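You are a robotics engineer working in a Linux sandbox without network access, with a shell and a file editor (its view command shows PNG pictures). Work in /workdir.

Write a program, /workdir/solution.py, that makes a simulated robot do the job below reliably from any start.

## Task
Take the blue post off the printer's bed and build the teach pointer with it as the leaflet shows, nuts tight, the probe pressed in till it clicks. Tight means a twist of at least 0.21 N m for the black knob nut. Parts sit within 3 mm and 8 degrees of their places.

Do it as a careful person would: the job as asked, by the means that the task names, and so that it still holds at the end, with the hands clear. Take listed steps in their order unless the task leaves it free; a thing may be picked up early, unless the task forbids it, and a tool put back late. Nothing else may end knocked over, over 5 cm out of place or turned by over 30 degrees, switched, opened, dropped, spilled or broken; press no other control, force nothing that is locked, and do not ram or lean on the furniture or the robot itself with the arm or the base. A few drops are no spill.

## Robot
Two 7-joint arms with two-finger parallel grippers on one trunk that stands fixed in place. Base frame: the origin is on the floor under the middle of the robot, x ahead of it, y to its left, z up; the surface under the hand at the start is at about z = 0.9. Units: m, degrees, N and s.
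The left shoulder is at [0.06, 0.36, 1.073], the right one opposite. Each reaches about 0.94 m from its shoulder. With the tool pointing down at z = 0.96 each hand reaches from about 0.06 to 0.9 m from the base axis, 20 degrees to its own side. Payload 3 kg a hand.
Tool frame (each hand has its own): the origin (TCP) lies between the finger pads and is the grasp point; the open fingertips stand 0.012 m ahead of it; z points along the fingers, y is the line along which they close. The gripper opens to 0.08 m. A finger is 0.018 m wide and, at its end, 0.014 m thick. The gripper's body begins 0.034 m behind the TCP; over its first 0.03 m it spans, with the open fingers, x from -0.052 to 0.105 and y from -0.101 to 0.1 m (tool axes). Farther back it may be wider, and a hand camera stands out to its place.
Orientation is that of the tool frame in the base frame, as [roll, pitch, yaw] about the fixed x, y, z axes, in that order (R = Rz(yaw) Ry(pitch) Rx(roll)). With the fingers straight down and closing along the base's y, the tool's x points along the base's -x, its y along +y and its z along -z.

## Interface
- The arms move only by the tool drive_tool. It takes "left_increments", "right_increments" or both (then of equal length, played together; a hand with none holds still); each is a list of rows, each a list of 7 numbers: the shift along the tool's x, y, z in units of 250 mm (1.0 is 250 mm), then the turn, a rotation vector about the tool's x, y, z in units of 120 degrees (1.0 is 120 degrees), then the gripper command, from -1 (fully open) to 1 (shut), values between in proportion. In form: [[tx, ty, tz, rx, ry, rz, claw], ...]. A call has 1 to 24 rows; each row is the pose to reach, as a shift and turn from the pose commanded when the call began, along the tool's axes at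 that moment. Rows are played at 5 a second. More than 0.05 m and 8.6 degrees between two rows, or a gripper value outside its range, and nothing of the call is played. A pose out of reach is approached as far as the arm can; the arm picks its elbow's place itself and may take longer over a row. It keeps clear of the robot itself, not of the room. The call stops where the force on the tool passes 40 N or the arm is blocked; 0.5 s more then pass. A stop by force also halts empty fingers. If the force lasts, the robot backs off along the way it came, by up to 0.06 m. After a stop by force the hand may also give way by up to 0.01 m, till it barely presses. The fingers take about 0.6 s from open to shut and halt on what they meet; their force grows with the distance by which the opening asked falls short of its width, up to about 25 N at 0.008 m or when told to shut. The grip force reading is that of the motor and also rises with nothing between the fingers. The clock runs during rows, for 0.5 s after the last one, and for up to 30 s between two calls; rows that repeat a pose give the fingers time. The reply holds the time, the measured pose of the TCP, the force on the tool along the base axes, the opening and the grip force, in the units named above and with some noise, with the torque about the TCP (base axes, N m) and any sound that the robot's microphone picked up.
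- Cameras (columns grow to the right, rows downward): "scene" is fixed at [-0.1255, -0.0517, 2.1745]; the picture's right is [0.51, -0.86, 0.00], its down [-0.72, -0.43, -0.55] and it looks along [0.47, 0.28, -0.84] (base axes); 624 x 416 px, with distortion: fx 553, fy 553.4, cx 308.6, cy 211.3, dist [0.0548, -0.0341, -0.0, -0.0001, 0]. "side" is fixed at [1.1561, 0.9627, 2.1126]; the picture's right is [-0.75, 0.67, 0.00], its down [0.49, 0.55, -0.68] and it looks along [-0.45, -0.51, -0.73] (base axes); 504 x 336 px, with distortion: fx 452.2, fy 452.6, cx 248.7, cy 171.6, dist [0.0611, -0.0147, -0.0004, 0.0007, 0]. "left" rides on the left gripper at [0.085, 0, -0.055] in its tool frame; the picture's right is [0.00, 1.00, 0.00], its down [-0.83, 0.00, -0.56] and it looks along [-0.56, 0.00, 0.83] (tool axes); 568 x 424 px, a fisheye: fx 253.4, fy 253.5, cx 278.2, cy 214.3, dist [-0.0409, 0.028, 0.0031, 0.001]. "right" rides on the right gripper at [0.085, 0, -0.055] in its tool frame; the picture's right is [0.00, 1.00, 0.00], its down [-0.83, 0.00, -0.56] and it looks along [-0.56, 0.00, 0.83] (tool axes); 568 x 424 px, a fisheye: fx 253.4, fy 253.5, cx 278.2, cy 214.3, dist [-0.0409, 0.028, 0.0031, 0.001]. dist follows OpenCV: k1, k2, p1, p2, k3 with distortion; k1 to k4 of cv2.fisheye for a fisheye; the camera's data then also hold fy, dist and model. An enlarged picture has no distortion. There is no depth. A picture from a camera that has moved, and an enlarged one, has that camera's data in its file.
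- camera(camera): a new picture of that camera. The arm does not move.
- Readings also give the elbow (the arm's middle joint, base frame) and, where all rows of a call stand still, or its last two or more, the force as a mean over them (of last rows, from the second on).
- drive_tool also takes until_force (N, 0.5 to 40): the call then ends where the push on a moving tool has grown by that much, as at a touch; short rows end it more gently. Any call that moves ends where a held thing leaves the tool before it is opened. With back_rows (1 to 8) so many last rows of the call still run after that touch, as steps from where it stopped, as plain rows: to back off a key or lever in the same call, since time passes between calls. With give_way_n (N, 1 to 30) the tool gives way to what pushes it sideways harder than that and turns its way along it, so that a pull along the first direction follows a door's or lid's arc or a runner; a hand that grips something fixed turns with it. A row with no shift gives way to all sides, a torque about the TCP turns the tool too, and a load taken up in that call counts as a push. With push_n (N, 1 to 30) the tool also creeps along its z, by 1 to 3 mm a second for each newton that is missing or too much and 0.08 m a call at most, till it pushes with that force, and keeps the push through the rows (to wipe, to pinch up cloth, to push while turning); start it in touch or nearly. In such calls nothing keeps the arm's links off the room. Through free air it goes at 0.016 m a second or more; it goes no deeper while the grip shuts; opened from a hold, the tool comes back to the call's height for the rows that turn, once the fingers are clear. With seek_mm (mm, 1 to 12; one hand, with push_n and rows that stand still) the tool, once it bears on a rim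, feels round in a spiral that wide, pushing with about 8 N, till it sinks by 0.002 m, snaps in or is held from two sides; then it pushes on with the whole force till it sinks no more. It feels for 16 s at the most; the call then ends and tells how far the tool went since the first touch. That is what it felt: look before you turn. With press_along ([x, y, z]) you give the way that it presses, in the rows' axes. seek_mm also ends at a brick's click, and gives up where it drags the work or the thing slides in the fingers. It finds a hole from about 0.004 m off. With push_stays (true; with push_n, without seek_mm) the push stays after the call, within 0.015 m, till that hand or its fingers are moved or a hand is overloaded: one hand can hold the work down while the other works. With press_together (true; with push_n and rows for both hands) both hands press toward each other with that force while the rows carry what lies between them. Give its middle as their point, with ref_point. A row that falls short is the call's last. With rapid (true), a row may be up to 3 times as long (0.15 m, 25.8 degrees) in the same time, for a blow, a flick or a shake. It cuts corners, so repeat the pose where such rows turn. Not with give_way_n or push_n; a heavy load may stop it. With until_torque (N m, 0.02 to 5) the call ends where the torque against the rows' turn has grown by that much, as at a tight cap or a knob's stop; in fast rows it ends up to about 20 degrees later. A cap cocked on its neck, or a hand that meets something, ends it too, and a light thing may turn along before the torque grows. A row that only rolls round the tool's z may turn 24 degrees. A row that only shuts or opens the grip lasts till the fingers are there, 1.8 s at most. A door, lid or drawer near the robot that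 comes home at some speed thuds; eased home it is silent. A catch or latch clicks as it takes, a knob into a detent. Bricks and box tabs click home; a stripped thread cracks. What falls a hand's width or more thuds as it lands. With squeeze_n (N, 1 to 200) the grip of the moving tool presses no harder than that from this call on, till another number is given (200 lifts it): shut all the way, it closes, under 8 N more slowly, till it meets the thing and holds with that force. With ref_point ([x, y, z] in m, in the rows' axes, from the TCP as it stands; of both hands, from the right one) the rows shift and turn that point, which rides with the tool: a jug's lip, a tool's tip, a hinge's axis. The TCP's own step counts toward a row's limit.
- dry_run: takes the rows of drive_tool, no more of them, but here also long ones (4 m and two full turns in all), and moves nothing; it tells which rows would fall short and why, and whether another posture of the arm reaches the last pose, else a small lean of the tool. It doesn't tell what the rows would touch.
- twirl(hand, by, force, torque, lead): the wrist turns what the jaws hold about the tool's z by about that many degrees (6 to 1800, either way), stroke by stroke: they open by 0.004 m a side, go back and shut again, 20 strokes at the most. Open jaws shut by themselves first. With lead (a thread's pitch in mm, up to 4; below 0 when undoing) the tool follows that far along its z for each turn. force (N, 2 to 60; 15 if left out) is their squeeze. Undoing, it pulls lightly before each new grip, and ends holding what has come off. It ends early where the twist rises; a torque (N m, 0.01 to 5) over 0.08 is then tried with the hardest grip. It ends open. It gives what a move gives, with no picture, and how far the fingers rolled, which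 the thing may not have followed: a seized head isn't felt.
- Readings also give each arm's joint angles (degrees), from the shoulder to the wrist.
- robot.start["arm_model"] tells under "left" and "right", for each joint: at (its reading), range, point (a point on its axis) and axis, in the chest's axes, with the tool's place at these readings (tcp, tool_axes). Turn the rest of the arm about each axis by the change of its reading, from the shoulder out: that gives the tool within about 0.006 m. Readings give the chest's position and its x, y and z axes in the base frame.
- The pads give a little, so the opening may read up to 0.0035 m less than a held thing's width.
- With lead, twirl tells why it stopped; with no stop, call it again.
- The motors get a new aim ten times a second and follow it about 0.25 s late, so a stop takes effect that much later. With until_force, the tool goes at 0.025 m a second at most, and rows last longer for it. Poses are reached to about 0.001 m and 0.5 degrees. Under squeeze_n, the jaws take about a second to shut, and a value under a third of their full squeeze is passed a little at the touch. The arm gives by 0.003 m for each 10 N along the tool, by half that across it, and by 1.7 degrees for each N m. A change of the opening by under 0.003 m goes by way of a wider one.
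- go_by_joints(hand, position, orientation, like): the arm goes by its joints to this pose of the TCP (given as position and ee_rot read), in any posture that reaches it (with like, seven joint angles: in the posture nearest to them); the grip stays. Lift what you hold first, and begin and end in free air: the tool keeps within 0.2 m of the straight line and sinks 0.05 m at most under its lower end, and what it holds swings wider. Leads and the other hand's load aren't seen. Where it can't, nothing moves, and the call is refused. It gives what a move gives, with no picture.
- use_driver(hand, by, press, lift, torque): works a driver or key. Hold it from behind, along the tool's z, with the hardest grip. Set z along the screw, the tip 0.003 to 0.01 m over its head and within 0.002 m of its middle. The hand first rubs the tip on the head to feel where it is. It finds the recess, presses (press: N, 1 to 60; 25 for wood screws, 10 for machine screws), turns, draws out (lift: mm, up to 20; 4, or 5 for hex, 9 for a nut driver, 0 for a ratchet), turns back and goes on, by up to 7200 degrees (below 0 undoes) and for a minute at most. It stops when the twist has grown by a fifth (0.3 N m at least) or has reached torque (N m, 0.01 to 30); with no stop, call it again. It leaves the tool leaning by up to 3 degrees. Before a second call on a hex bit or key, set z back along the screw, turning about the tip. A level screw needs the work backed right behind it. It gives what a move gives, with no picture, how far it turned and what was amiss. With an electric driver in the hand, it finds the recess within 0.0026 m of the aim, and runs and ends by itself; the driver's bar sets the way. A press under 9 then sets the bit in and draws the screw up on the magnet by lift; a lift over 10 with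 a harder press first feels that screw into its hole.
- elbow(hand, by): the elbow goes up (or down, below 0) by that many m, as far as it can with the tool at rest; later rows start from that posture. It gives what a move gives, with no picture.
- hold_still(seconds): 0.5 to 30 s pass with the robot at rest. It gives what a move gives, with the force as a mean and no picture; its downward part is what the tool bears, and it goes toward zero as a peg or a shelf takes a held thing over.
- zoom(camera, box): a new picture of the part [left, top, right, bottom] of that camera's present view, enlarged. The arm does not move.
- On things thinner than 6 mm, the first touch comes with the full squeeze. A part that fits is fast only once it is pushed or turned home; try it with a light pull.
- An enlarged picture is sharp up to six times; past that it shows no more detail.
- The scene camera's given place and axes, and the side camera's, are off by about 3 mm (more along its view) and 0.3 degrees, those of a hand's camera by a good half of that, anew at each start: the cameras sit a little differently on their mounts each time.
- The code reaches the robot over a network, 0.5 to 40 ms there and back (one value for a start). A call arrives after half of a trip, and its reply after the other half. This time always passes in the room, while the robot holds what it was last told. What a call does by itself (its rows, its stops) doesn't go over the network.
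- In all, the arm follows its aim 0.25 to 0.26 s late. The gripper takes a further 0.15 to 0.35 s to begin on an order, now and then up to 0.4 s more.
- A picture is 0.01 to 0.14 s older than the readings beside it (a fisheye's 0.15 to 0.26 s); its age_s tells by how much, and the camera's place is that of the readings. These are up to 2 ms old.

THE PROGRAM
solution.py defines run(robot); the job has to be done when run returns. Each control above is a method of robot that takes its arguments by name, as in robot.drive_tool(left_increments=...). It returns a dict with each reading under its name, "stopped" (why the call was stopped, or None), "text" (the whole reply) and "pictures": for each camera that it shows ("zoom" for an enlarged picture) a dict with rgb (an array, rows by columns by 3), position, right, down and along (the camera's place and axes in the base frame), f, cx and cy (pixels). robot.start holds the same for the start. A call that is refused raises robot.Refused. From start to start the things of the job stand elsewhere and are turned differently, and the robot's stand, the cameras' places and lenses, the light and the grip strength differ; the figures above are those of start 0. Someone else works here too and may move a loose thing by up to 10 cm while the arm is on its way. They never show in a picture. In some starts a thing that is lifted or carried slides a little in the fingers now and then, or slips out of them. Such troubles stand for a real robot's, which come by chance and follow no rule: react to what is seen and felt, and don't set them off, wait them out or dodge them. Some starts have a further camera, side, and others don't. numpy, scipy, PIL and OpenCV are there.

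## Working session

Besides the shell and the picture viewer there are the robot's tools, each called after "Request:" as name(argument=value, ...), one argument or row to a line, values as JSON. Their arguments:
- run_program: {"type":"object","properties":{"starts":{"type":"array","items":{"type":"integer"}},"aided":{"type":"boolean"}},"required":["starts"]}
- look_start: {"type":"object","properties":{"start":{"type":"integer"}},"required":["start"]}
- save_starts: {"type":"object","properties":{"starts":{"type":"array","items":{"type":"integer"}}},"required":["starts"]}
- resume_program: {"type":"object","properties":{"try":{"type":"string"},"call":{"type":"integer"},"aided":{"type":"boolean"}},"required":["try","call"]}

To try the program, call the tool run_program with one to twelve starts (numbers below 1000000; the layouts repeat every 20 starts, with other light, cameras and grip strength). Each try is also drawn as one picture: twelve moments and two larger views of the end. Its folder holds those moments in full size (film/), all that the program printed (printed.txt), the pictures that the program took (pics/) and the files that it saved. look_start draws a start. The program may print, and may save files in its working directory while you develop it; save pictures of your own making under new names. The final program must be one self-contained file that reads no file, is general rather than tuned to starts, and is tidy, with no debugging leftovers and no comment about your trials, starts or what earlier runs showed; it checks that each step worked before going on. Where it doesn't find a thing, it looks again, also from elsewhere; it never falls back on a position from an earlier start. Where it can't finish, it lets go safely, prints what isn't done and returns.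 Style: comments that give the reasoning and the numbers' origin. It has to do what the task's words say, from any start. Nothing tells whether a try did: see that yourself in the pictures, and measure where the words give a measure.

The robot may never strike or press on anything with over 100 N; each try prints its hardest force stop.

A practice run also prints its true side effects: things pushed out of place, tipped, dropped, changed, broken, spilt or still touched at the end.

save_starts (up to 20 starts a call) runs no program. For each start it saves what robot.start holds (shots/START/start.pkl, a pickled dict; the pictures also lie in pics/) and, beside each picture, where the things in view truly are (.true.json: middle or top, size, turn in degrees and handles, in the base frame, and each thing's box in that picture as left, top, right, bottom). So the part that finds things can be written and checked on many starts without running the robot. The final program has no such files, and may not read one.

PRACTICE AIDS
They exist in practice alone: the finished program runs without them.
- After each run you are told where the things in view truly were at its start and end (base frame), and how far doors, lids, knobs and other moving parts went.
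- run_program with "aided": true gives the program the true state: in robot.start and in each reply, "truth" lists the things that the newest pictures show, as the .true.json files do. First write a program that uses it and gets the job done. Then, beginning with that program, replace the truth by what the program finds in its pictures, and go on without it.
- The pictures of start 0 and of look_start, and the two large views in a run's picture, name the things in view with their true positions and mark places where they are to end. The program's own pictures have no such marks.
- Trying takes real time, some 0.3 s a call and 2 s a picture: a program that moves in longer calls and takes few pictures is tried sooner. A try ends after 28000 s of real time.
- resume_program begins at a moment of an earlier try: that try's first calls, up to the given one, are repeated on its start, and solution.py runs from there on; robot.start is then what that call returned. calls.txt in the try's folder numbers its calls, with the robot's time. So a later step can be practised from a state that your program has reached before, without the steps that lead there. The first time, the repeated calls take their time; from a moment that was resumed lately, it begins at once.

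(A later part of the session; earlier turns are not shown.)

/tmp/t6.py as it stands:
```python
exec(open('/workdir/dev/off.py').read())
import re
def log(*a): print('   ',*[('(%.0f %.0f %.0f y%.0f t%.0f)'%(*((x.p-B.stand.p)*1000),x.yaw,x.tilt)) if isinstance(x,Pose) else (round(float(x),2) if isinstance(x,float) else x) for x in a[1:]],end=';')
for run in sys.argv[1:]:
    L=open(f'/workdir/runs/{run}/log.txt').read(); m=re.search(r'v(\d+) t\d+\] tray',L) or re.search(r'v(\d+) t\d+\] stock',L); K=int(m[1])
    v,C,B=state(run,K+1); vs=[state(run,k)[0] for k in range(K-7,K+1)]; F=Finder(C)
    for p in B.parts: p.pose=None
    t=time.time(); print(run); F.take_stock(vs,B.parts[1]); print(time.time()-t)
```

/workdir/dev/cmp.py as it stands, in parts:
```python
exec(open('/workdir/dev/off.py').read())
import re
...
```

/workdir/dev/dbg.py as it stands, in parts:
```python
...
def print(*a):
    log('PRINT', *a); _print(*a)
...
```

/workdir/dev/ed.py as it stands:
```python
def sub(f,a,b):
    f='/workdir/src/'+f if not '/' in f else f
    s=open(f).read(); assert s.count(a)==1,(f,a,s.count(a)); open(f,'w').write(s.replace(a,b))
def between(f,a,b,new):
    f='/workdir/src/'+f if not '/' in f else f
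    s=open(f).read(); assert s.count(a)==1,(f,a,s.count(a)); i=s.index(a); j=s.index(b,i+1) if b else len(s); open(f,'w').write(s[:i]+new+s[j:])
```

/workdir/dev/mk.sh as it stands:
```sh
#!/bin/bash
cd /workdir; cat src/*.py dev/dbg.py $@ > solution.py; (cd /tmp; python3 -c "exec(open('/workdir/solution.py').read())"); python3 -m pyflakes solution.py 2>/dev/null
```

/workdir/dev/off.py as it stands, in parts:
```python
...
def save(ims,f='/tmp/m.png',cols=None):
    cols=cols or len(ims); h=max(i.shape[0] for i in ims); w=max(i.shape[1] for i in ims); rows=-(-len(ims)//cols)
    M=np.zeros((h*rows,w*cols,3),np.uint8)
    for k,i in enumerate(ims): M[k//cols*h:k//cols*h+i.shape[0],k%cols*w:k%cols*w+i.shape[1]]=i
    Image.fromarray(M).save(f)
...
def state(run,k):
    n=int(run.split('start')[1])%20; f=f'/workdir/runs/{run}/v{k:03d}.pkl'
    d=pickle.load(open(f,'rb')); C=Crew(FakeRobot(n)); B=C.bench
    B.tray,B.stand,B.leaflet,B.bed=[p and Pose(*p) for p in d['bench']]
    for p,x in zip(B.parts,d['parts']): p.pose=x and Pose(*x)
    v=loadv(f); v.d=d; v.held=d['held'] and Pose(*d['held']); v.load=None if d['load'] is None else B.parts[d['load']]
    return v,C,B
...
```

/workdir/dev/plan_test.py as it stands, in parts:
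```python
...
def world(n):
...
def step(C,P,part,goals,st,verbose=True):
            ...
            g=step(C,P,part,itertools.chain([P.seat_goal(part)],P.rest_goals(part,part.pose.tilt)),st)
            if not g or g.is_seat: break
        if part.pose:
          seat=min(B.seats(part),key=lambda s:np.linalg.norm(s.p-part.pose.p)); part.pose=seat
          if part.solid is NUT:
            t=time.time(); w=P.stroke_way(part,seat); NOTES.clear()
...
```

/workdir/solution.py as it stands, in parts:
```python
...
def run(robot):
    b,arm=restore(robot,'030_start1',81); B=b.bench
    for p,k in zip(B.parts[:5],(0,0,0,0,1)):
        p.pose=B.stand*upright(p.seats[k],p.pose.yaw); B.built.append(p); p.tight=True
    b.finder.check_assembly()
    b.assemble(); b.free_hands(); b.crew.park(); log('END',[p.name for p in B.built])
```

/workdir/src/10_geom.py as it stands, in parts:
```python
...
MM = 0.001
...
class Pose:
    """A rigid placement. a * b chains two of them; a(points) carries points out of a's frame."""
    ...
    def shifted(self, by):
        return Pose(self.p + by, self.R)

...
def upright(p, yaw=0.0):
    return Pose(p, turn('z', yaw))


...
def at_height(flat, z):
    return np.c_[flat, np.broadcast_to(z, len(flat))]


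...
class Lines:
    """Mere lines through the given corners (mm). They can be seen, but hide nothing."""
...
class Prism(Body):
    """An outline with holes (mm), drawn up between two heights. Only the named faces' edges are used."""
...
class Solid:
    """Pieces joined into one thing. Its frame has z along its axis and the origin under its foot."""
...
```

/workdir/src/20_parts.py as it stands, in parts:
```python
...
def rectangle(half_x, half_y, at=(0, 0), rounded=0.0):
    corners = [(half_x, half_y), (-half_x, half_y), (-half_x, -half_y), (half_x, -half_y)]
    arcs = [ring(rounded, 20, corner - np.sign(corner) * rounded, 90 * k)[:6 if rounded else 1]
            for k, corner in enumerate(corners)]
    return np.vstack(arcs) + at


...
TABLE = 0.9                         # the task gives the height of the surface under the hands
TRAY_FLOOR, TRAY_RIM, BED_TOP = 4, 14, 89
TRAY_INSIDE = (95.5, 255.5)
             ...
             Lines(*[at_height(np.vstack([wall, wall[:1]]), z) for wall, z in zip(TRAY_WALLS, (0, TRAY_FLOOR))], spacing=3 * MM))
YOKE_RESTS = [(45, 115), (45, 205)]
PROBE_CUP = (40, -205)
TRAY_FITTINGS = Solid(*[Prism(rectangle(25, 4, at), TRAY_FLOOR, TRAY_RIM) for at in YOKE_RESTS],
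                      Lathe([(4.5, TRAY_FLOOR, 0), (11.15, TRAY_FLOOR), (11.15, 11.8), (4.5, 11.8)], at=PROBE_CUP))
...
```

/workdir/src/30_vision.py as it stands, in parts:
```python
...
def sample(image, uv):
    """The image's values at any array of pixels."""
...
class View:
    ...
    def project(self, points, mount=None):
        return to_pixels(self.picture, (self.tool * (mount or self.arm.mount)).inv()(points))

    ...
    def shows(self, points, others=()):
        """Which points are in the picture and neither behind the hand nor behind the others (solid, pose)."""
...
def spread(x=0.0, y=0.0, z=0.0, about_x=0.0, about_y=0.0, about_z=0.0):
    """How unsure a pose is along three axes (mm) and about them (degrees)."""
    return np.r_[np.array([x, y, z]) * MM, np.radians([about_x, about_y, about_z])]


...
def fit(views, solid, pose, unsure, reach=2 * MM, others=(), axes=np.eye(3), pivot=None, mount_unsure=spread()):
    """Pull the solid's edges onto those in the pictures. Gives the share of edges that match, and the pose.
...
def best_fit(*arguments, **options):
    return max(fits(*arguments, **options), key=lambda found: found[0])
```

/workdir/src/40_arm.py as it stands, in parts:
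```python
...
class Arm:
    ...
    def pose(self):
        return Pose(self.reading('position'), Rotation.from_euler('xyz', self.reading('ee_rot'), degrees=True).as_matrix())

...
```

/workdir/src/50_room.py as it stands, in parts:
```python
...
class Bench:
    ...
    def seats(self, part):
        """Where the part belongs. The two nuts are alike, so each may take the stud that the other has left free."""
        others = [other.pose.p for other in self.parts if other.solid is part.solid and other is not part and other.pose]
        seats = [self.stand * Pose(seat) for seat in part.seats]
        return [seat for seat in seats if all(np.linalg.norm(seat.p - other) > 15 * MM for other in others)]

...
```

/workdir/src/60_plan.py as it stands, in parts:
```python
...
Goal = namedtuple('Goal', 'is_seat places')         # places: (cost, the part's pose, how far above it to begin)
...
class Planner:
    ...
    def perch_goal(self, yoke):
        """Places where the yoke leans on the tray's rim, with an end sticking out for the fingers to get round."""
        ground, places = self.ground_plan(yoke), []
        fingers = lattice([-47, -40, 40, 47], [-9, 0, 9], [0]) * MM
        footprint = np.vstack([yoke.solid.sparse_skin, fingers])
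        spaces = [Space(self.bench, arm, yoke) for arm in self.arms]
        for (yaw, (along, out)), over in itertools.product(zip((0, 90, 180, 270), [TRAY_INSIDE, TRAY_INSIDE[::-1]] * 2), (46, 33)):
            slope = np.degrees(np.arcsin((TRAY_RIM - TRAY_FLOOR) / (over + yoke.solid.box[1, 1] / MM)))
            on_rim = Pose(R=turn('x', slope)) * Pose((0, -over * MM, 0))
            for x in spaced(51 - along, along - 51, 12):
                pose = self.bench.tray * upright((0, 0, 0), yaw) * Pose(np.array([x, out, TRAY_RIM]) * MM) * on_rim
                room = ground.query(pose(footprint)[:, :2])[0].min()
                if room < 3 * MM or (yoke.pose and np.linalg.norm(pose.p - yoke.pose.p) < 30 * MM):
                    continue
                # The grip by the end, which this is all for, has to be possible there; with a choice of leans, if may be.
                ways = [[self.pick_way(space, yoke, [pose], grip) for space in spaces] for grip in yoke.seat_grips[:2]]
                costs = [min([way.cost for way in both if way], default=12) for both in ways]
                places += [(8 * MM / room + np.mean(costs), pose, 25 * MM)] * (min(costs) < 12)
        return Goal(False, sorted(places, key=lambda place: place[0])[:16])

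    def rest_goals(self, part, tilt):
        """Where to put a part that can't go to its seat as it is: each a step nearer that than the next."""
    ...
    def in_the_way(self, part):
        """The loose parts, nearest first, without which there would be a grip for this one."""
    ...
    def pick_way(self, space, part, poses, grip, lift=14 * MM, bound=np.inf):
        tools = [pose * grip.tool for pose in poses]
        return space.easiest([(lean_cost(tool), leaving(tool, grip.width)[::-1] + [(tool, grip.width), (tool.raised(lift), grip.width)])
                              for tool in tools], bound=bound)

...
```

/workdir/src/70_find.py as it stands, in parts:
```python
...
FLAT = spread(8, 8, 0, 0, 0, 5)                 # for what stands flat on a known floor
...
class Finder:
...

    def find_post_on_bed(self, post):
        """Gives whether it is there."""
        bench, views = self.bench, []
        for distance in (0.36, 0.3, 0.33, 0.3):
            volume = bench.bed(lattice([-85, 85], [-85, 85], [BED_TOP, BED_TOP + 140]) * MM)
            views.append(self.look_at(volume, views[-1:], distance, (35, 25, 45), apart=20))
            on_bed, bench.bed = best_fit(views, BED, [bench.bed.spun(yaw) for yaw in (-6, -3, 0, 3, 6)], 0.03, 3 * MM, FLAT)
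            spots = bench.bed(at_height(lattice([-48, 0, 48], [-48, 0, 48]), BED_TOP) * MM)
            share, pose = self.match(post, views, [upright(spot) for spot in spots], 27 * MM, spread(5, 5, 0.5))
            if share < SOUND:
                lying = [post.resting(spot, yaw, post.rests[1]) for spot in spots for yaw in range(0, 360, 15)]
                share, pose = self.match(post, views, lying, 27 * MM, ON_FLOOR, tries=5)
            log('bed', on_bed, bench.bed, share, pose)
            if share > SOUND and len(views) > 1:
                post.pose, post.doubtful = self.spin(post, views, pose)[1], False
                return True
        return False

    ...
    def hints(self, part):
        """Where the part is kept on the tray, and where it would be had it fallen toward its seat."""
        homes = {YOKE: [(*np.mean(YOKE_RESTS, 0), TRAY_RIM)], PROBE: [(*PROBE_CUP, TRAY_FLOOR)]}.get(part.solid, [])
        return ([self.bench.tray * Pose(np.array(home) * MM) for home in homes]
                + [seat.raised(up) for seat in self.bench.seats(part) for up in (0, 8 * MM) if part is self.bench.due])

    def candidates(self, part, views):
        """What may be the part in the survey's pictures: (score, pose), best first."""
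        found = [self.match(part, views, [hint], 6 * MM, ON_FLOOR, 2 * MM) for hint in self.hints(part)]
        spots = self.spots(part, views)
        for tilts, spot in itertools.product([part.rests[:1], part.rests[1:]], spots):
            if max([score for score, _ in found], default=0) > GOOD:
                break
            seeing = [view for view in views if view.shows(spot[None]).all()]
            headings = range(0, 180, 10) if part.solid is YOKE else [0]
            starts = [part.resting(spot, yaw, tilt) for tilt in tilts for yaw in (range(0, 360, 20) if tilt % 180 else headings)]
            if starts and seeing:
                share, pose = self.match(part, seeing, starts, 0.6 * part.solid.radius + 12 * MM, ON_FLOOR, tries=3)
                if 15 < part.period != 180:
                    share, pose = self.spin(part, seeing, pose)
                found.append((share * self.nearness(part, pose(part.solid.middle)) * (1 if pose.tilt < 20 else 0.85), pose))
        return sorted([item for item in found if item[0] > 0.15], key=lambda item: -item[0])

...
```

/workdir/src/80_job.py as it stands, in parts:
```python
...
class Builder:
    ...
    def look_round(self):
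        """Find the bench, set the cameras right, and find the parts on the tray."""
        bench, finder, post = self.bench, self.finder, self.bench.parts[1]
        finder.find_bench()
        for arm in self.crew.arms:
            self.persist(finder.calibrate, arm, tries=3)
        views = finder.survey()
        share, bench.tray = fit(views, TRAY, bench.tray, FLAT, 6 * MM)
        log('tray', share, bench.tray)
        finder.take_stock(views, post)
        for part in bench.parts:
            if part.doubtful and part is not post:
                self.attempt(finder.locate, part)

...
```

View /tmp/m.png

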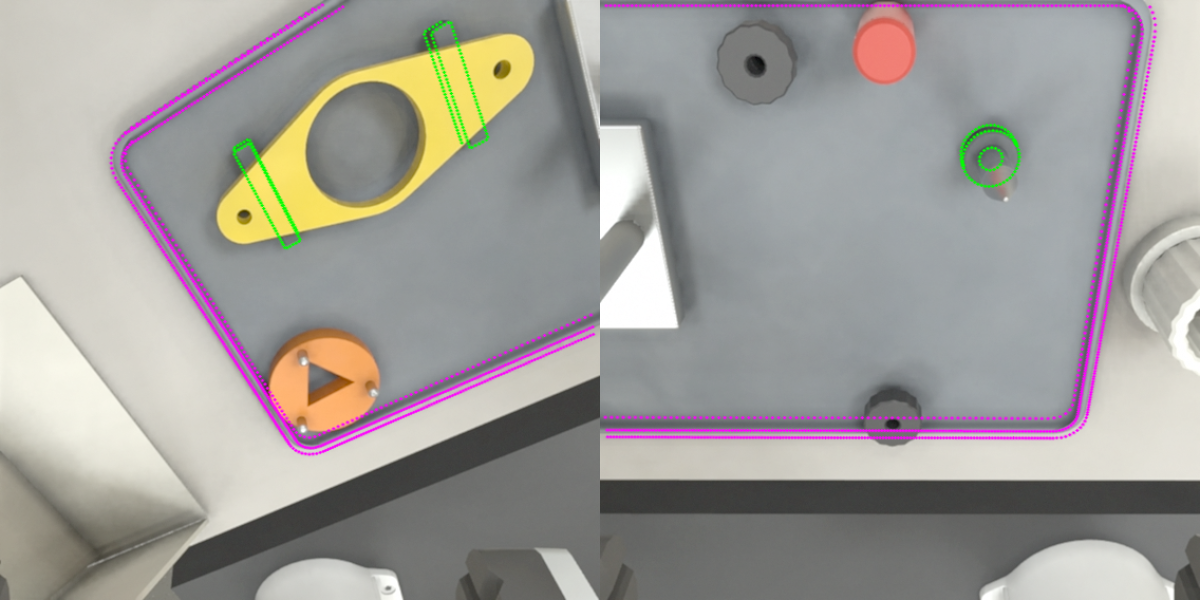

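```bash
cd /workdir; export OMP_NUM_THREADS=1; cat > /tmp/t9.py <<'EOF'
exec(open('/workdir/dev/off.py').read())
data=[]
for run in ('030_start1','030_start13','030_start10','030_start5'):
    v,C,B=state(run,16); data.append((B.stand.shifted(np.array([-10,0,-4])*MM),[state(run,k)[0] for k in range(8,16)]))
# photo-consistent edge strength for a straight line at offset d and height z, per side
ims=[]
for name,(ax,sg,half,other) in dict(front=(0,-1,100,240),back=(0,1,100,240),right=(1,-1,260,80),left=(1,1,260,80)).items():
    ds=np.arange(-10,6,.25); zs=np.arange(-2,18,.25); M=np.zeros((len(zs),len(ds))); n=0
    for T,vs in data:
        for v in vs:
            t=np.linspace(-other,other,25); P=np.zeros((len(zs),len(ds),len(t),3)); P[...,ax]=(sg*(half+ds))[None,:,None]; P[...,1-ax]=t; P[...,2]=zs[:,None,None]; P=T(P*MM)
            ok=v.shows(P[40,40]); 
            if ok.sum()<4: continue
            P=P[:,:,ok]; e=np.zeros(3); e[ax]=.35*MM
            g=np.linalg.norm(sample(v.image,v.project(P+e))-sample(v.image,v.project(P-e)),axis=-1)
            M+=np.sqrt(g).sum(2); n+=ok.sum()
    M/=n; i,j=np.unravel_index(M.argmax(),M.shape); print(name,half+ds[j],zs[i])
    im=cv2.applyColorMap((255*(M-M.min())/np.ptp(M)).astype(np.uint8)[::-1],cv2.COLORMAP_JET)[...,::-1]; im=cv2.resize(im,None,fx=5,fy=5,interpolation=0).copy()
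    for d in range(-10,6,2): cv2.putText(im,str(half+d),(int((d+10)*20),395),0,.35,(255,255,255))
    for z in range(0,18,2): cv2.putText(im,'-'+str(z),(0,int(400-(z+2)*20)+3),0,.35,(255,255,255))
    ims.append(im)
save(ims)
EOF
python3 /tmp/t9.py
```

```text
front 95.75 11.5
back 97.0 9.0
right 257.5 6.75
left 254.25 17.25
```

View /tmp/m.png

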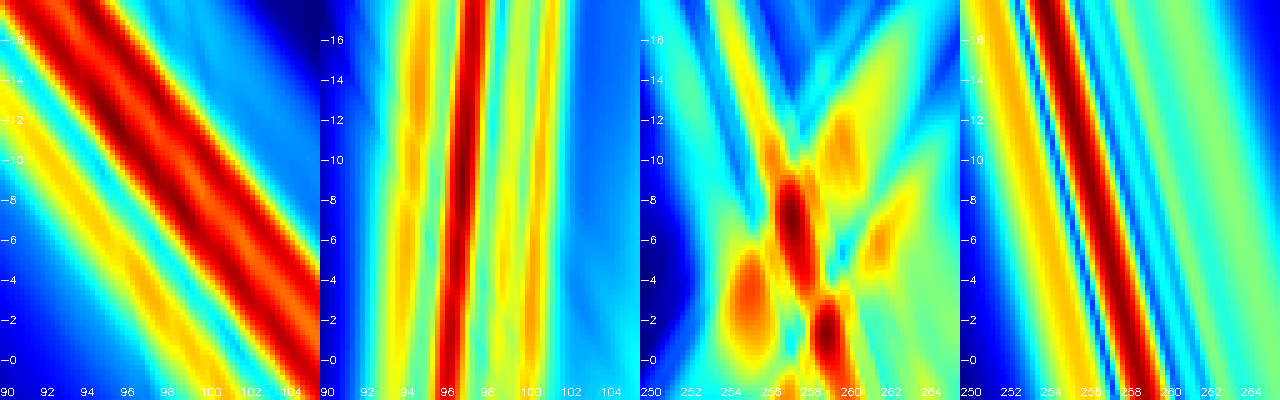

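```bash
cd /workdir; export OMP_NUM_THREADS=1; cat > /tmp/e6.py <<'EOF'
exec(open('/workdir/dev/ed.py').read())
between('20_parts.py', "TRAY_FLOOR, TRAY_RIM, BED_TOP", "YOKE_RESTS =", '''TRAY_FLOOR, TRAY_RIM, REST_TOP, BED_TOP = 4, 12, 14, 89
TRAY_INSIDE = (94.7, 254.7)
TABLE_EDGE = -145                   # the near one, from the tray's middle
TRAY_WALLS = rectangle(97.7, 257.7, rounded=13), rectangle(*TRAY_INSIDE, rounded=10)
TRAY = Solid(Prism(TRAY_WALLS[0], 0, TRAY_RIM, holes=TRAY_WALLS[1:], faces=('top',)),
             Lines(*[at_height(np.vstack([wall, wall[:1]]), z) for wall, z in zip(TRAY_WALLS, (0, TRAY_FLOOR))], spacing=3 * MM))
''')
sub('20_parts.py', "rectangle(25, 4, at), TRAY_FLOOR, TRAY_RIM)", "rectangle(25, 4, at), TRAY_FLOOR, REST_TOP)")
sub('70_find.py', "np.mean(YOKE_RESTS, 0), TRAY_RIM)", "np.mean(YOKE_RESTS, 0), REST_TOP)")
sub('70_find.py', "(1 if pose.tilt < 20 else 0.85)", "(1 if pose.tilt < 20 else 0.7)")
EOF
python3 /tmp/e6.py; cat > /tmp/t8.py <<'EOF'
exec(open('/workdir/dev/off.py').read())
def f(x): return '(%.1f %.1f y%.1f)'%(*((x.p-B.stand.p)*1000)[:2],x.yaw)
for run in ('030_start1','030_start13','030_start10','030_start5'):
    K=15; v,C,B=state(run,K+1); vs=[state(run,k)[0] for k in range(K-7,K+1)]
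    for reach in (2,6):
        print(run,[(round(s,2),f(p)) for s,p in [fit(vs,TRAY,B.stand.shifted(np.array([x,y,-4])*MM),FLAT,reach*MM) for x,y in ((-15,0),(-10,0),(-5,0),(-10,4),(-10,-4))]])
    s,p=best_fit(vs,TRAY,[B.tray],9*MM,1.5*MM,FLAT); print('   sweep',round(s,2),f(p))
    v1=state(run,1)[0]; s,p=best_fit([v1],TRAY,[upright((.45,0,TABLE),y) for y in range(-20,21,4)],.2,8*MM,FLAT,tries=3); print('   first',round(s,2),f(p))
EOF
python3 /tmp/t8.py
```

```text
030_start1 [(0.34, '(-13.8 -0.1 y0.4)'), (0.53, '(-10.5 -0.1 y0.3)'), (0.51, '(-5.2 -0.1 y0.1)'), (0.52, '(-10.5 4.9 y0.3)'), (0.5, '(-10.5 -3.2 y0.3)')]
030_start1 [(0.38, '(-12.9 -0.1 y0.1)'), (0.53, '(-10.5 -0.1 y0.3)'), (0.47, '(-6.4 -0.1 y-0.3)'), (0.5, '(-10.5 2.1 y0.3)'), (0.5, '(-10.5 -2.2 y0.3)')]
   sweep 0.5 (-10.5 -3.2 y0.3)
   first 0.62 (-10.5 1.0 y0.1)
030_start13 [(0.34, '(-13.3 -1.5 y-0.2)'), (0.52, '(-10.5 0.1 y-0.0)'), (0.43, '(-6.0 -1.5 y-0.3)'), (0.52, '(-10.5 4.7 y-0.0)'), (0.51, '(-10.5 -3.8 y-0.0)')]
030_start13 [(0.36, '(-12.8 -1.8 y0.0)'), (0.56, '(-10.5 -1.9 y-0.0)'), (0.54, '(-7.5 -1.8 y-0.0)'), (0.54, '(-10.5 1.7 y-0.0)'), (0.55, '(-10.5 -1.9 y-0.0)')]
   sweep 0.55 (-10.5 -2.0 y-0.0)
   first 0.53 (-14.0 0.8 y-0.1)
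030_start10 [(0.43, '(-13.5 0.2 y-0.3)'), (0.5, '(-10.6 0.2 y-0.4)'), (0.43, '(-4.7 0.1 y-0.5)'), (0.48, '(-10.6 5.0 y-0.4)'), (0.42, '(-10.7 -4.5 y-0.4)')]
030_start10 [(0.46, '(-12.0 0.1 y-0.0)'), (0.5, '(-10.6 0.2 y-0.4)'), (0.54, '(-7.2 0.2 y-0.3)'), (0.44, '(-10.6 2.4 y-0.4)'), (0.45, '(-10.6 -2.0 y-0.4)')]
   sweep 0.45 (-11.1 -2.0 y0.3)
   first 0.52 (-10.7 -2.4 y-1.3)
030_start5 [(0.35, '(-13.3 0.2 y-0.0)'), (0.52, '(-10.4 0.2 y-0.0)'), (0.44, '(-6.2 -0.1 y-0.3)'), (0.54, '(-10.4 4.6 y-0.0)'), (0.51, '(-10.4 -4.0 y-0.0)')]
030_start5 [(0.36, '(-12.5 -2.1 y0.0)'), (0.59, '(-10.4 -2.0 y-0.0)'), (0.61, '(-7.5 -2.0 y-0.0)'), (0.57, '(-10.4 1.5 y-0.0)'), (0.59, '(-10.4 -2.0 y-0.0)')]
   sweep 0.59 (-10.4 -2.0 y-0.0)
   first 0.52 (-17.1 1.7 y-1.4)
```

```bash
cd /workdir; export OMP_NUM_THREADS=1; cat > /tmp/e7.py <<'EOF'
exec(open('/workdir/dev/ed.py').read())
sub('20_parts.py', "PROBE_CUP = (40, -205)\n", "PROBE_CUP, STAND_PLACE = (40, -205), (10, 0)\n")
sub('80_job.py', """        share, bench.tray = fit(views, TRAY, bench.tray, FLAT, 6 * MM)
        log('tray', share, bench.tray)
""", """        finder.measure_tray(views)
""")
sub('70_find.py', "    def find_post_on_bed(self, post):", '''    def measure_tray(self, views):
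        """The rim's many close lines leave a fit unsure by 3 mm, so the stand tells more, provided it is in its place."""
        bench = self.bench
        by_stand = bench.stand * Pose(-np.array([*STAND_PLACE, TRAY_FLOOR]) * MM)
        share, by_stand = fit(views, TRAY, by_stand, spread(0.05, 0.05, 0, 0, 0, 0.01))
        free_share, free = fit(views, TRAY, bench.tray, FLAT, 6 * MM)
        bench.tray = by_stand if share > 0.6 * free_share and np.linalg.norm(free.p - by_stand.p) < 8 * MM else free
        log('tray', share, free_share, bench.tray)

    def find_post_on_bed(self, post):''')
EOF
python3 /tmp/e7.py; sed -i 's/    t=time.time(); print(run); F.take_stock/    t=time.time(); print(run); F.measure_tray(vs); F.take_stock/' /tmp/t6.py; python3 /tmp/t6.py 030_start13 030_start1 > /tmp/a.txt & python3 /tmp/t6.py  030_start10 030_start5 > /tmp/b.txt; wait; cat /tmp/a.txt /tmp/b.txt; (python3 dev/plan_test.py 10 4 > /tmp/a.txt 2>&1 & python3 dev/plan_test.py 11 15 > /tmp/b.txt 2>&1; wait); cat /tmp/a.txt /tmp/b.txt | cut -c1-150
```

```text
030_start13
    0.47 0.34 (-10 -0 -4 y0 t0);    yoke 0.69 (35 160 10 y0 t1);    pin adapter 0.77 (-70 226 0 y-178 t0);    cap 0.66 (121 27 -4 y0 t0);    guard 0.69 (77 -164 0 y-0 t0);    collar 0.55 (-24 -297 -4 y-0 t0);    probe 0.53 (30 -205 0 y0 t0);    knob nut 0.63 (67 -118 0 y0 t0);    knob nut 0.42 (-94 -166 0 y0 t0);26.67724871635437
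030_start1
    0.49 0.34 (-10 -0 -4 y0 t0);    yoke 0.67 (35 160 11 y-0 t0);    pin adapter 0.76 (-50 189 0 y20 t0);    cap 0.62 (-55 110 0 y-0 t0);    guard 0.61 (-73 -141 0 y-0 t0);    collar 0.52 (54 -123 0 y0 t0);    probe 0.53 (31 -205 0 y0 t0);    knob nut 0.71 (69 -325 -4 y0 t0);    knob nut 0.44 (-96 -232 0 y-0 t0);28.917264461517334
030_start10
    0.46 0.46 (-10 0 -4 y-0 t0);    yoke 0.66 (35 159 9 y-0 t0);    pin adapter 0.59 (-51 190 0 y19 t0);    cap 0.59 (-56 111 0 y0 t0);    guard 0.71 (-137 -157 -4 y-0 t0);    collar 0.34 (3 -318 -4 y0 t0);    probe 0.45 (30 -205 0 y-0 t0);    knob nut 0.59 (107 -159 -4 y-0 t0);    knob nut 0.45 (-8 -171 0 y-0 t0);24.409553050994873
030_start5
    0.48 0.36 (-10 0 -4 y-0 t0);    yoke 0.59 (35 161 9 y0 t1);    pin adapter 0.76 (-76 203 0 y150 t0);    cap 0.53 (-75 122 0 y0 t0);    guard 0.88 (-100 -10 -4 y-0 t1);    collar 0.58 (30 -135 0 y-0 t0);    probe 0.52 (30 -205 0 y-0 t0);    knob nut 0.72 (113 -146 -4 y-0 t0);    knob nut 0.76 (55 -315 -4 y-0 t0);22.262381315231323
10 [0.4  0.03]
   blue post    g0 l c3.0 (318,18,202) yaw-2 lean45 -> l c2.0 (-63,-215,117) yaw-180 lean45 3.6s d d
   pin adapter  g0 r c0.9 (-52,178,25) yaw81 lean-0 -> r c0.4 (-6,-11,51) yaw61 lean-0 6.1s d d d
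   blue post    g0 l c0.3 (-65,-215,118) yaw-165 lean-0 -> l c0.1 (0,-0,156) yaw-120 lean-0 1.7s d d d
Traceback (most recent call last):
  File "/workdir/dev/plan_test.py", line 56, in <module>
    g=step(C,P,part,itertools.chain([P.seat_goal(part)],P.rest_goals(part,part.pose.tilt)),st)
  File "/workdir/dev/plan_test.py", line 36, in step
    for k,goal in enumerate(goals):
                  ~~~~~~~~~^^^^^^^
  File "/workdir/src/60_plan.py", line 103, in rest_goals
    yield self.perch_goal(part)
          ~~~~~~~~~~~~~~~^^^^^^
  File "/workdir/src/60_plan.py", line 97, in perch_goal
    places += [(8 * MM / room + np.mean(costs), pose, 25 * MM)] * (min(costs) < 12)
              ~~~~~~~~~~~~~~~~~~~~~~~~~~~~~~~~~~~~~~~~~~~~~~~~~~^~~~~~~~~~~~~~~~~~~
TypeError: can't multiply sequence by non-int of type 'numpy.bool'
11 [ 0.4  -0.02]
   blue post    g0 l c2.5 (299,51,202) yaw10 lean45 -> l c1.4 (-53,-205,117) yaw-180 lean45 3.2s d d
   pin adapter  g0 r c1.7 (-63,184,25) yaw-46 lean-0 -> r c0.5 (-6,11,51) yaw121 lean-0 3.4s d d d
   blue post    g0 l c0.3 (-55,-205,118) yaw-135 lean-0 -> l c0.1 (0,0,156) yaw-120 lean-0 1.6s d d d
Traceback (most recent call last):
  File "/workdir/dev/plan_test.py", line 56, in <module>
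    g=step(C,P,part,itertools.chain([P.seat_goal(part)],P.rest_goals(part,part.pose.tilt)),st)
  File "/workdir/dev/plan_test.py", line 36, in step
    for k,goal in enumerate(goals):
                  ~~~~~~~~~^^^^^^^
  File "/workdir/src/60_plan.py", line 103, in rest_goals
    yield self.perch_goal(part)
          ~~~~~~~~~~~~~~~^^^^^^
  File "/workdir/src/60_plan.py", line 97, in perch_goal
    places += [(8 * MM / room + np.mean(costs), pose, 25 * MM)] * (min(costs) < 12)
              ~~~~~~~~~~~~~~~~~~~~~~~~~~~~~~~~~~~~~~~~~~~~~~~~~~^~~~~~~~~~~~~~~~~~~
TypeError: can't multiply sequence by non-int of type 'numpy.bool'
```

```bash
cd /workdir; export OMP_NUM_THREADS=1; python3 - <<'EOF'
exec(open('/workdir/dev/ed.py').read())
sub('60_plan.py', "                places += [(8 * MM / room + np.mean(costs), pose, 25 * MM)] * (min(costs) < 12)\n", "                if min(costs) < 12:\n                    places.append((8 * MM / room + np.mean(costs), pose, 25 * MM))\n")
EOF
(python3 dev/plan_test.py 10 4 0 > /tmp/a.txt 2>&1 & python3 dev/plan_test.py 11 15 3 > /tmp/b.txt 2>&1; wait); cat /tmp/a.txt /tmp/b.txt | grep -v "g0" | cut -c1-150
```

```text
10 [0.4  0.03]
   yoke         g1 r c12.5 (35,162,25) yaw90 lean-10 -> r c11.3 (-72,180,21) yaw180 lean-6 2.4s d d d
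     stroke l c2.0 (3,-62,98) yaw-45 lean-33 100 4.0s d d
     stroke r c2.0 (-3,62,98) yaw135 lean-33 100 3.5s d d
4 [0.55 0.03]
   yoke         g1 l c1.5 (35,160,25) yaw-90 lean-0 -> l c0.8 (-71,156,21) yaw180 lean4 2.9s d d d
     stroke l c1.7 (-2,62,98) yaw-60 lean33 100 2.9s d
     stroke r c1.6 (3,-62,98) yaw135 lean33 100 3.0s d d
0 [0.35 0.13]
   yoke         g1 r c3.0 (35,160,25) yaw90 lean-0 -> r c1.9 (-71,-180,21) yaw-0 lean-4 3.0s d d
     stroke r c2.0 (4,-61,98) yaw150 lean33 100 3.4s d
   knob nut     g2 r c3.4 (-131,127,12) yaw161 lean8 -> r c1.7 (-63,-200,23) yaw150 lean-33 6.3s d d
     stroke r c2.4 (-4,61,98) yaw150 lean-33 100 3.9s d d
11 [ 0.4  -0.02]
   yoke         g1 r c1.8 (35,160,25) yaw90 lean-0 -> r c0.9 (-71,156,21) yaw180 lean4 4.1s d d d
     stroke r c2.0 (-3,62,98) yaw135 lean-33 100 3.9s d d
     stroke l c2.0 (3,-62,98) yaw-45 lean-33 100 3.9s d d
15 [0.35 0.13]
   FAIL yoke [ 35. 160.] 0 0.1s
     stroke r c2.0 (4,-61,98) yaw150 lean33 100 3.3s d
     stroke r c2.4 (-4,61,98) yaw150 lean-33 100 4.0s d d
3 [0.35 0.08]
   yoke         g1 l c2.8 (35,160,25) yaw-90 lean-0 -> l c1.2 (-71,-192,21) yaw-0 lean-4 2.2s d d
     stroke l c2.0 (3,-62,98) yaw-45 lean-33 100 3.5s d
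     stroke r c2.1 (-3,62,98) yaw135 lean-33 100 3.6s d d
```

```bash
cd /workdir; export OMP_NUM_THREADS=1; cat > /tmp/t10.py <<'EOF'
import sys; ns=list(map(int,sys.argv[1:])); sys.argv=sys.argv[:1]
exec(open('/workdir/dev/plan_test.py').read())
for n in ns:
    r,C,B,st=world(n); P=Planner(B,C.arms)
    for p in B.parts[:2]: p.pose=B.seats(p)[0]; B.built.append(p)
    y=B.parts[2]; g=P.perch_goal(y)
    print(n,st,[(p.name[:5],*((p.pose.p-B.stand.p)[:2]*1000).round().astype(int).tolist()) for p in B.parts[3:] if p.pose])
    print('   ',[(round(float(c),1),*((p.p-B.stand.p)[:2]*1000).round().astype(int).tolist(),round(p.yaw)) for c,p,_ in g.places[:5]])
    if not g.places or g.places[0][0]>6:
        t=time.time()
        for o in B.parts[3:]:
            ps,o.pose=o.pose,None; g=P.perch_goal(y); o.pose=ps
            if g.places: print('      without',o.name,[(round(float(c),1),*((p.p-B.stand.p)[:2]*1000).round().astype(int).tolist(),round(p.yaw)) for c,p,_ in g.places[:2]])
EOF
(python3 /tmp/t10.py 0 1 2 3 4 5 6 7 8 9 > /tmp/a.txt 2>&1 & python3 /tmp/t10.py 10 11 12 13 14 15 16 17 18 19 > /tmp/b.txt 2>&1; wait); cat /tmp/a.txt /tmp/b.txt | cut -c1-190
```

```text
0 [0.35 0.13] [('knob ', 73, -276), ('knob ', -122, 124), ('colla', 51, -145), ('cap', -36, 110), ('probe', 30, -205), ('guard', -87, -91)]
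    [(0.9, -72, -180, 90), (0.9, -72, -192, 90), (0.9, -72, -204, 90), (1.0, -72, -168, 90), (1.2, -54, -222, 180)]
1 [ 0.35 -0.02] [('knob ', -96, -232), ('knob ', 68, -325), ('colla', 54, -124), ('cap', -55, 110), ('probe', 30, -205), ('guard', -73, -141)]
    [(1.5, -72, -144, 90), (1.8, -72, -132, 90), (2.8, -72, 180, 90), (3.9, -32, -209, 180), (7.0, -72, 192, 90)]
2 [ 0.4  -0.07] [('knob ', 114, -114), ('knob ', 104, -65), ('colla', -36, -149), ('cap', -55, 110), ('probe', 30, -205), ('guard', 107, -195)]
    [(0.9, -72, 192, 90), (1.1, -72, 204, 90), (2.3, 34, -209, 180), (2.6, -72, 180, 90), (2.8, 23, -209, 180)]
3 [0.35 0.08] [('knob ', -135, -123), ('knob ', -78, 2), ('colla', 29, -293), ('cap', -43, 119), ('probe', 30, -205), ('guard', 58, -172)]
    [(0.8, -72, -192, 90), (0.8, -72, -204, 90), (1.0, -72, -180, 90), (1.5, -59, -180, 90), (1.8, -59, -192, 90)]
4 [0.55 0.03] [('knob ', -15, -172), ('knob ', 100, 1), ('colla', 64, -316), ('cap', 115, 201), ('probe', 30, -205), ('guard', 111, -116)]
    [(0.6, -72, 156, 90), (0.6, -72, 168, 90), (0.7, -72, 144, 90), (0.7, -72, 180, 90), (0.8, -72, -120, 90)]
5 [ 0.5  -0.02] [('knob ', 54, -315), ('knob ', 112, -146), ('colla', 30, -135), ('cap', -75, 123), ('probe', 30, -205), ('guard', -95, -9)]
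    [(0.7, -72, -180, 90), (0.7, -72, -192, 90), (0.7, -72, -204, 90), (0.9, -72, -168, 90), (1.0, -54, -222, 180)]
6 [0.45 0.03] [('knob ', -79, 52), ('knob ', -34, -317), ('colla', -30, -117), ('cap', 120, 39), ('probe', 30, -205), ('guard', 72, -270)]
    [(0.6, -72, 156, 90), (0.6, -72, 168, 90), (0.7, -72, 144, 90), (0.8, -72, -204, 90), (0.8, -72, 180, 90)]
7 [0.35 0.08] [('knob ', -89, -1), ('knob ', 76, -15), ('colla', 16, -122), ('cap', 115, 84), ('probe', 30, -205), ('guard', 111, -82)]
    [(0.8, -72, -180, 90), (0.8, -72, -192, 90), (0.8, -72, -204, 90), (1.0, -72, -168, 90), (1.1, -54, -222, 180)]
8 [0.55 0.03] [('knob ', 115, -238), ('knob ', 58, -293), ('colla', -6, -151), ('cap', -55, 110), ('probe', 30, -205), ('guard', -80, -49)]
    [(0.9, -72, 192, 90), (1.0, -72, -204, 90), (1.0, -72, 204, 90), (1.3, -54, -222, 180), (2.0, -59, -204, 90)]
9 [ 0.35 -0.02] [('knob ', -47, -272), ('knob ', 57, -330), ('colla', 59, -134), ('cap', 114, 222), ('probe', 30, -205), ('guard', 74, -271)]
    [(0.7, -72, 156, 90), (0.8, -72, 168, 90), (0.8, -72, 144, 90), (0.9, -72, -132, 90), (0.9, -72, -120, 90)]
10 [0.4  0.03] [('knob ', 108, -159), ('knob ', -8, -172), ('colla', 3, -320), ('cap', -55, 110), ('probe', 30, -205), ('guard', -136, -158)]
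    [(7.3, -72, 192, 90), (8.8, -72, 180, 90)]
      without knob nut [(1.8, 39, -132, -90), (6.9, 52, -132, -90)]
      without knob nut [(7.3, -72, 192, 90), (8.8, -72, 180, 90)]
      without collar [(1.4, -54, -222, 180), (2.1, -54, -209, 180)]
      without cap [(0.7, -72, 156, 90), (0.7, -72, 144, 90)]
      without probe [(7.3, -72, 192, 90), (8.8, -72, 180, 90)]
      without guard [(0.8, -72, -120, 90), (0.9, -72, -132, 90)]
11 [ 0.4  -0.02] [('knob ', 58, -322), ('knob ', -23, -343), ('colla', 21, -151), ('cap', -56, 288), ('probe', 30, -205), ('guard', 105, -76)]
    [(0.6, -72, 156, 90), (0.6, -72, 168, 90), (0.7, -72, 144, 90), (0.8, -72, 180, 90), (0.9, -72, 132, 90)]
12 [0.35 0.03] [('knob ', 76, 34), ('knob ', -121, -114), ('colla', -51, -346), ('cap', -55, 110), ('probe', 30, -205), ('guard', 72, -243)]
    [(0.8, -72, -180, 90), (1.0, -72, -192, 90), (1.5, -59, -180, 90), (1.6, -72, -168, 90), (1.6, -59, -168, 90)]
13 [ 0.5  -0.02] [('knob ', 67, -118), ('knob ', -94, -166), ('colla', -25, -296), ('cap', 120, 28), ('probe', 30, -205), ('guard', 76, -164)]
    [(0.6, -72, 156, 90), (0.6, -72, 168, 90), (0.7, -72, 144, 90), (0.8, -72, 180, 90), (0.9, -72, 132, 90)]
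14 [0.45 0.03] [('knob ', -22, -228), ('knob ', -118, -203), ('colla', 30, -135), ('cap', -81, 59), ('probe', 30, -205), ('guard', -78, -43)]
    [(0.6, -72, 168, 90), (0.6, -72, 156, 90), (0.8, -72, 180, 90), (0.8, -72, 144, 90), (1.1, -72, 192, 90)]
15 [0.35 0.13] [('knob ', 3, -282), ('knob ', -94, -76), ('colla', 22, -151), ('cap', -55, 110), ('probe', 30, -205), ('guard', -89, -219)]
    []
      without knob nut [(1.3, -72, -108, 90), (1.9, -72, -120, 90)]
      without collar [(1.5, -72, -144, 90), (1.7, -72, -156, 90)]
      without guard [(0.9, -72, -204, 90), (1.1, -72, -192, 90)]
16 [0.35 0.08] [('knob ', 94, -266), ('knob ', -98, -224), ('colla', -54, -327), ('cap', -69, 140), ('probe', 30, -205), ('guard', 107, -107)]
    [(0.9, -72, -144, 90), (0.9, -72, -132, 90), (1.1, -72, -120, 90), (1.1, -72, -156, 90), (1.3, -72, -108, 90)]
17 [ 0.35 -0.02] [('knob ', -3, -244), ('knob ', 49, -274), ('colla', -20, -128), ('cap', -85, 82), ('probe', 30, -205), ('guard', 107, -217)]
    [(0.9, -72, 168, 90), (1.0, -72, 180, 90), (1.4, -59, 168, 90), (1.7, -72, 156, 90), (1.7, -59, 180, 90)]
18 [0.55 0.03] [('knob ', 106, -254), ('knob ', -94, -203), ('colla', -4, -126), ('cap', -83, 10), ('probe', 30, -205), ('guard', 70, -327)]
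    [(0.6, -72, 156, 90), (0.6, -72, 168, 90), (0.7, -72, 144, 90), (0.7, -72, 180, 90), (0.9, -72, 132, 90)]
19 [0.55 0.03] [('knob ', -133, 74), ('knob ', 27, -275), ('colla', 30, -135), ('cap', -55, 110), ('probe', 30, -205), ('guard', -83, 4)]
    [(0.7, -72, -180, 90), (0.7, -72, -192, 90), (0.7, -54, -222, 180), (0.7, -72, -204, 90), (0.9, -72, -168, 90)]
```

```bash
cd /workdir; export OMP_NUM_THREADS=1; python3 - <<'EOF'
exec(open('/workdir/dev/ed.py').read())
between('60_plan.py', "                # The grip by the end, which this is all for", "        return Goal(False, sorted(places", '''                # The grip by the end, which this is all for, has to be possible there; at two leans, for a margin.
                ways = [[self.pick_way(space, yoke, [pose], grip) for space in spaces] for grip in yoke.seat_grips[:2]]
                if all(map(any, ways)):
                    places.append((8 * MM / room + min(way.cost for way in ways[0] if way), pose, 25 * MM))
''')
sub('dev/plan_test.py', "            if not g or g.is_seat: break\n", """            if not g:
                t=time.time(); o=next(P.in_the_way(part),None); print('   room',o and o.name,round(time.time()-t))
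                if o and step(C,P,o,P.rest_goals(o,o.pose.tilt),st): continue
            if not g or g.is_seat: break
""")
sub('dev/plan_test.py', "part.pose=seat\n", "part.pose=seat; B.built.append(part)\n")
EOF
(python3 dev/plan_test.py 10 > /tmp/a.txt 2>&1 & python3 dev/plan_test.py 15 > /tmp/b.txt 2>&1; wait); cat /tmp/a.txt /tmp/b.txt | cut -c1-150; sh dev/mk.sh
```

```text
10 [0.4  0.03]
   blue post    g0 l c3.0 (318,18,202) yaw-2 lean45 -> l c2.0 (-63,-215,117) yaw-180 lean45 3.6s d d
   pin adapter  g0 r c0.9 (-52,178,25) yaw81 lean-0 -> r c0.4 (-6,-11,51) yaw61 lean-0 4.7s d d d
   blue post    g0 l c0.3 (-65,-215,118) yaw-165 lean-0 -> l c0.1 (0,-0,156) yaw-120 lean-0 1.4s d d d
   FAIL yoke [ 35. 160.] 0 0.2s
   room cap 2
   cap          g0 r c2.8 (-55,110,17) yaw-30 lean-0 -> r c2.3 (-45,185,17) yaw135 lean-0 4.1s d d d
   yoke         g1 r c2.7 (35,162,25) yaw90 lean-10 -> r c1.6 (-72,108,21) yaw180 lean-6 1.8s d d
   yoke         g0 r c1.1 (-137,108,18) yaw0 lean8 -> r c0.7 (0,-66,75) yaw90 lean12 0.4s d d
   knob nut     g0 r c3.5 (104,-159,19) yaw-5 lean20 -> r c2.2 (3,-60,101) yaw150 lean20 8.0s d d
     stroke l c2.0 (3,-62,98) yaw-45 lean-33 100 3.2s d d
   knob nut     g0 l c3.5 (-6,-174,21) yaw135 lean20 -> l c3.0 (-2,60,99) yaw-45 lean20 6.7s d d
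     stroke r c2.0 (-3,62,98) yaw135 lean-33 100 3.1s d d
   collar       g0 l c1.6 (3,-320,43) yaw-149 lean-0 -> l c1.5 (0,0,150) yaw-180 lean-0 7.4s d T d
   cap          g0 r c1.2 (-45,185,14) yaw45 lean-0 -> r c0.7 (0,0,166) yaw45 lean-0 3.3s d d d
   probe        g0 l c0.6 (30,-205,32) yaw-150 lean-0 -> l c0.3 (0,0,213) yaw-165 lean-0 3.1s d d d
   guard        g0 l c1.2 (-136,-158,22) yaw178 lean-0 -> l c1.0 (0,0,217) yaw-165 lean-0 3.2s d d
15 [0.35 0.13]
   blue post    g0 l c3.2 (307,-23,186) yaw-27 lean45 -> l c1.9 (-51,-169,101) yaw135 lean45 3.4s d d
   pin adapter  g0 r c3.8 (-47,191,25) yaw147 lean-0 -> r c1.4 (-6,11,51) yaw-59 lean-0 4.0s d T T
   blue post    g0 r c0.3 (-54,-165,117) yaw15 lean-10 -> r c0.1 (0,0,155) yaw15 lean-10 2.1s d d
   FAIL yoke [ 35. 160.] 0 0.1s
   room knob nut 2
   knob nut     g0 r c2.7 (-92,-76,24) yaw3 lean-10 -> r c2.0 (-43,-184,24) yaw30 lean-10 3.7s d d
   yoke         g1 r c3.0 (35,160,25) yaw90 lean-0 -> r c1.9 (-71,-108,21) yaw-0 lean-4 1.9s d d
   yoke         g0 r c1.3 (-137,-108,18) yaw0 lean8 -> r c0.7 (0,-66,75) yaw90 lean12 0.5s d d
   knob nut     g0 r c3.6 (4,-286,19) yaw100 lean20 -> r c2.0 (3,-60,101) yaw150 lean20 7.4s d d
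     stroke r c2.0 (4,-61,98) yaw150 lean33 100 2.8s d
   knob nut     g0 l c6.2 (-47,-185,21) yaw15 lean20 -> l c4.3 (-1,61,99) yaw-60 lean20 5.8s d d d
     stroke r c2.4 (-4,61,98) yaw150 lean-33 100 3.2s d d
   collar       g0 r c1.6 (22,-151,47) yaw61 lean-0 -> r c1.4 (0,0,150) yaw75 lean-0 5.4s d d
   cap          g0 r c1.9 (-55,111,17) yaw-105 lean10 -> r c0.8 (1,1,169) yaw-135 lean10 2.5s d d
   probe        g0 l c0.7 (30,-205,32) yaw-165 lean-0 -> l c0.3 (0,0,213) yaw-180 lean-0 2.9s d d d
   guard        g0 l c1.2 (-89,-219,38) yaw156 lean-0 -> l c1.1 (0,0,229) yaw-165 lean-0 3.7s d d
```

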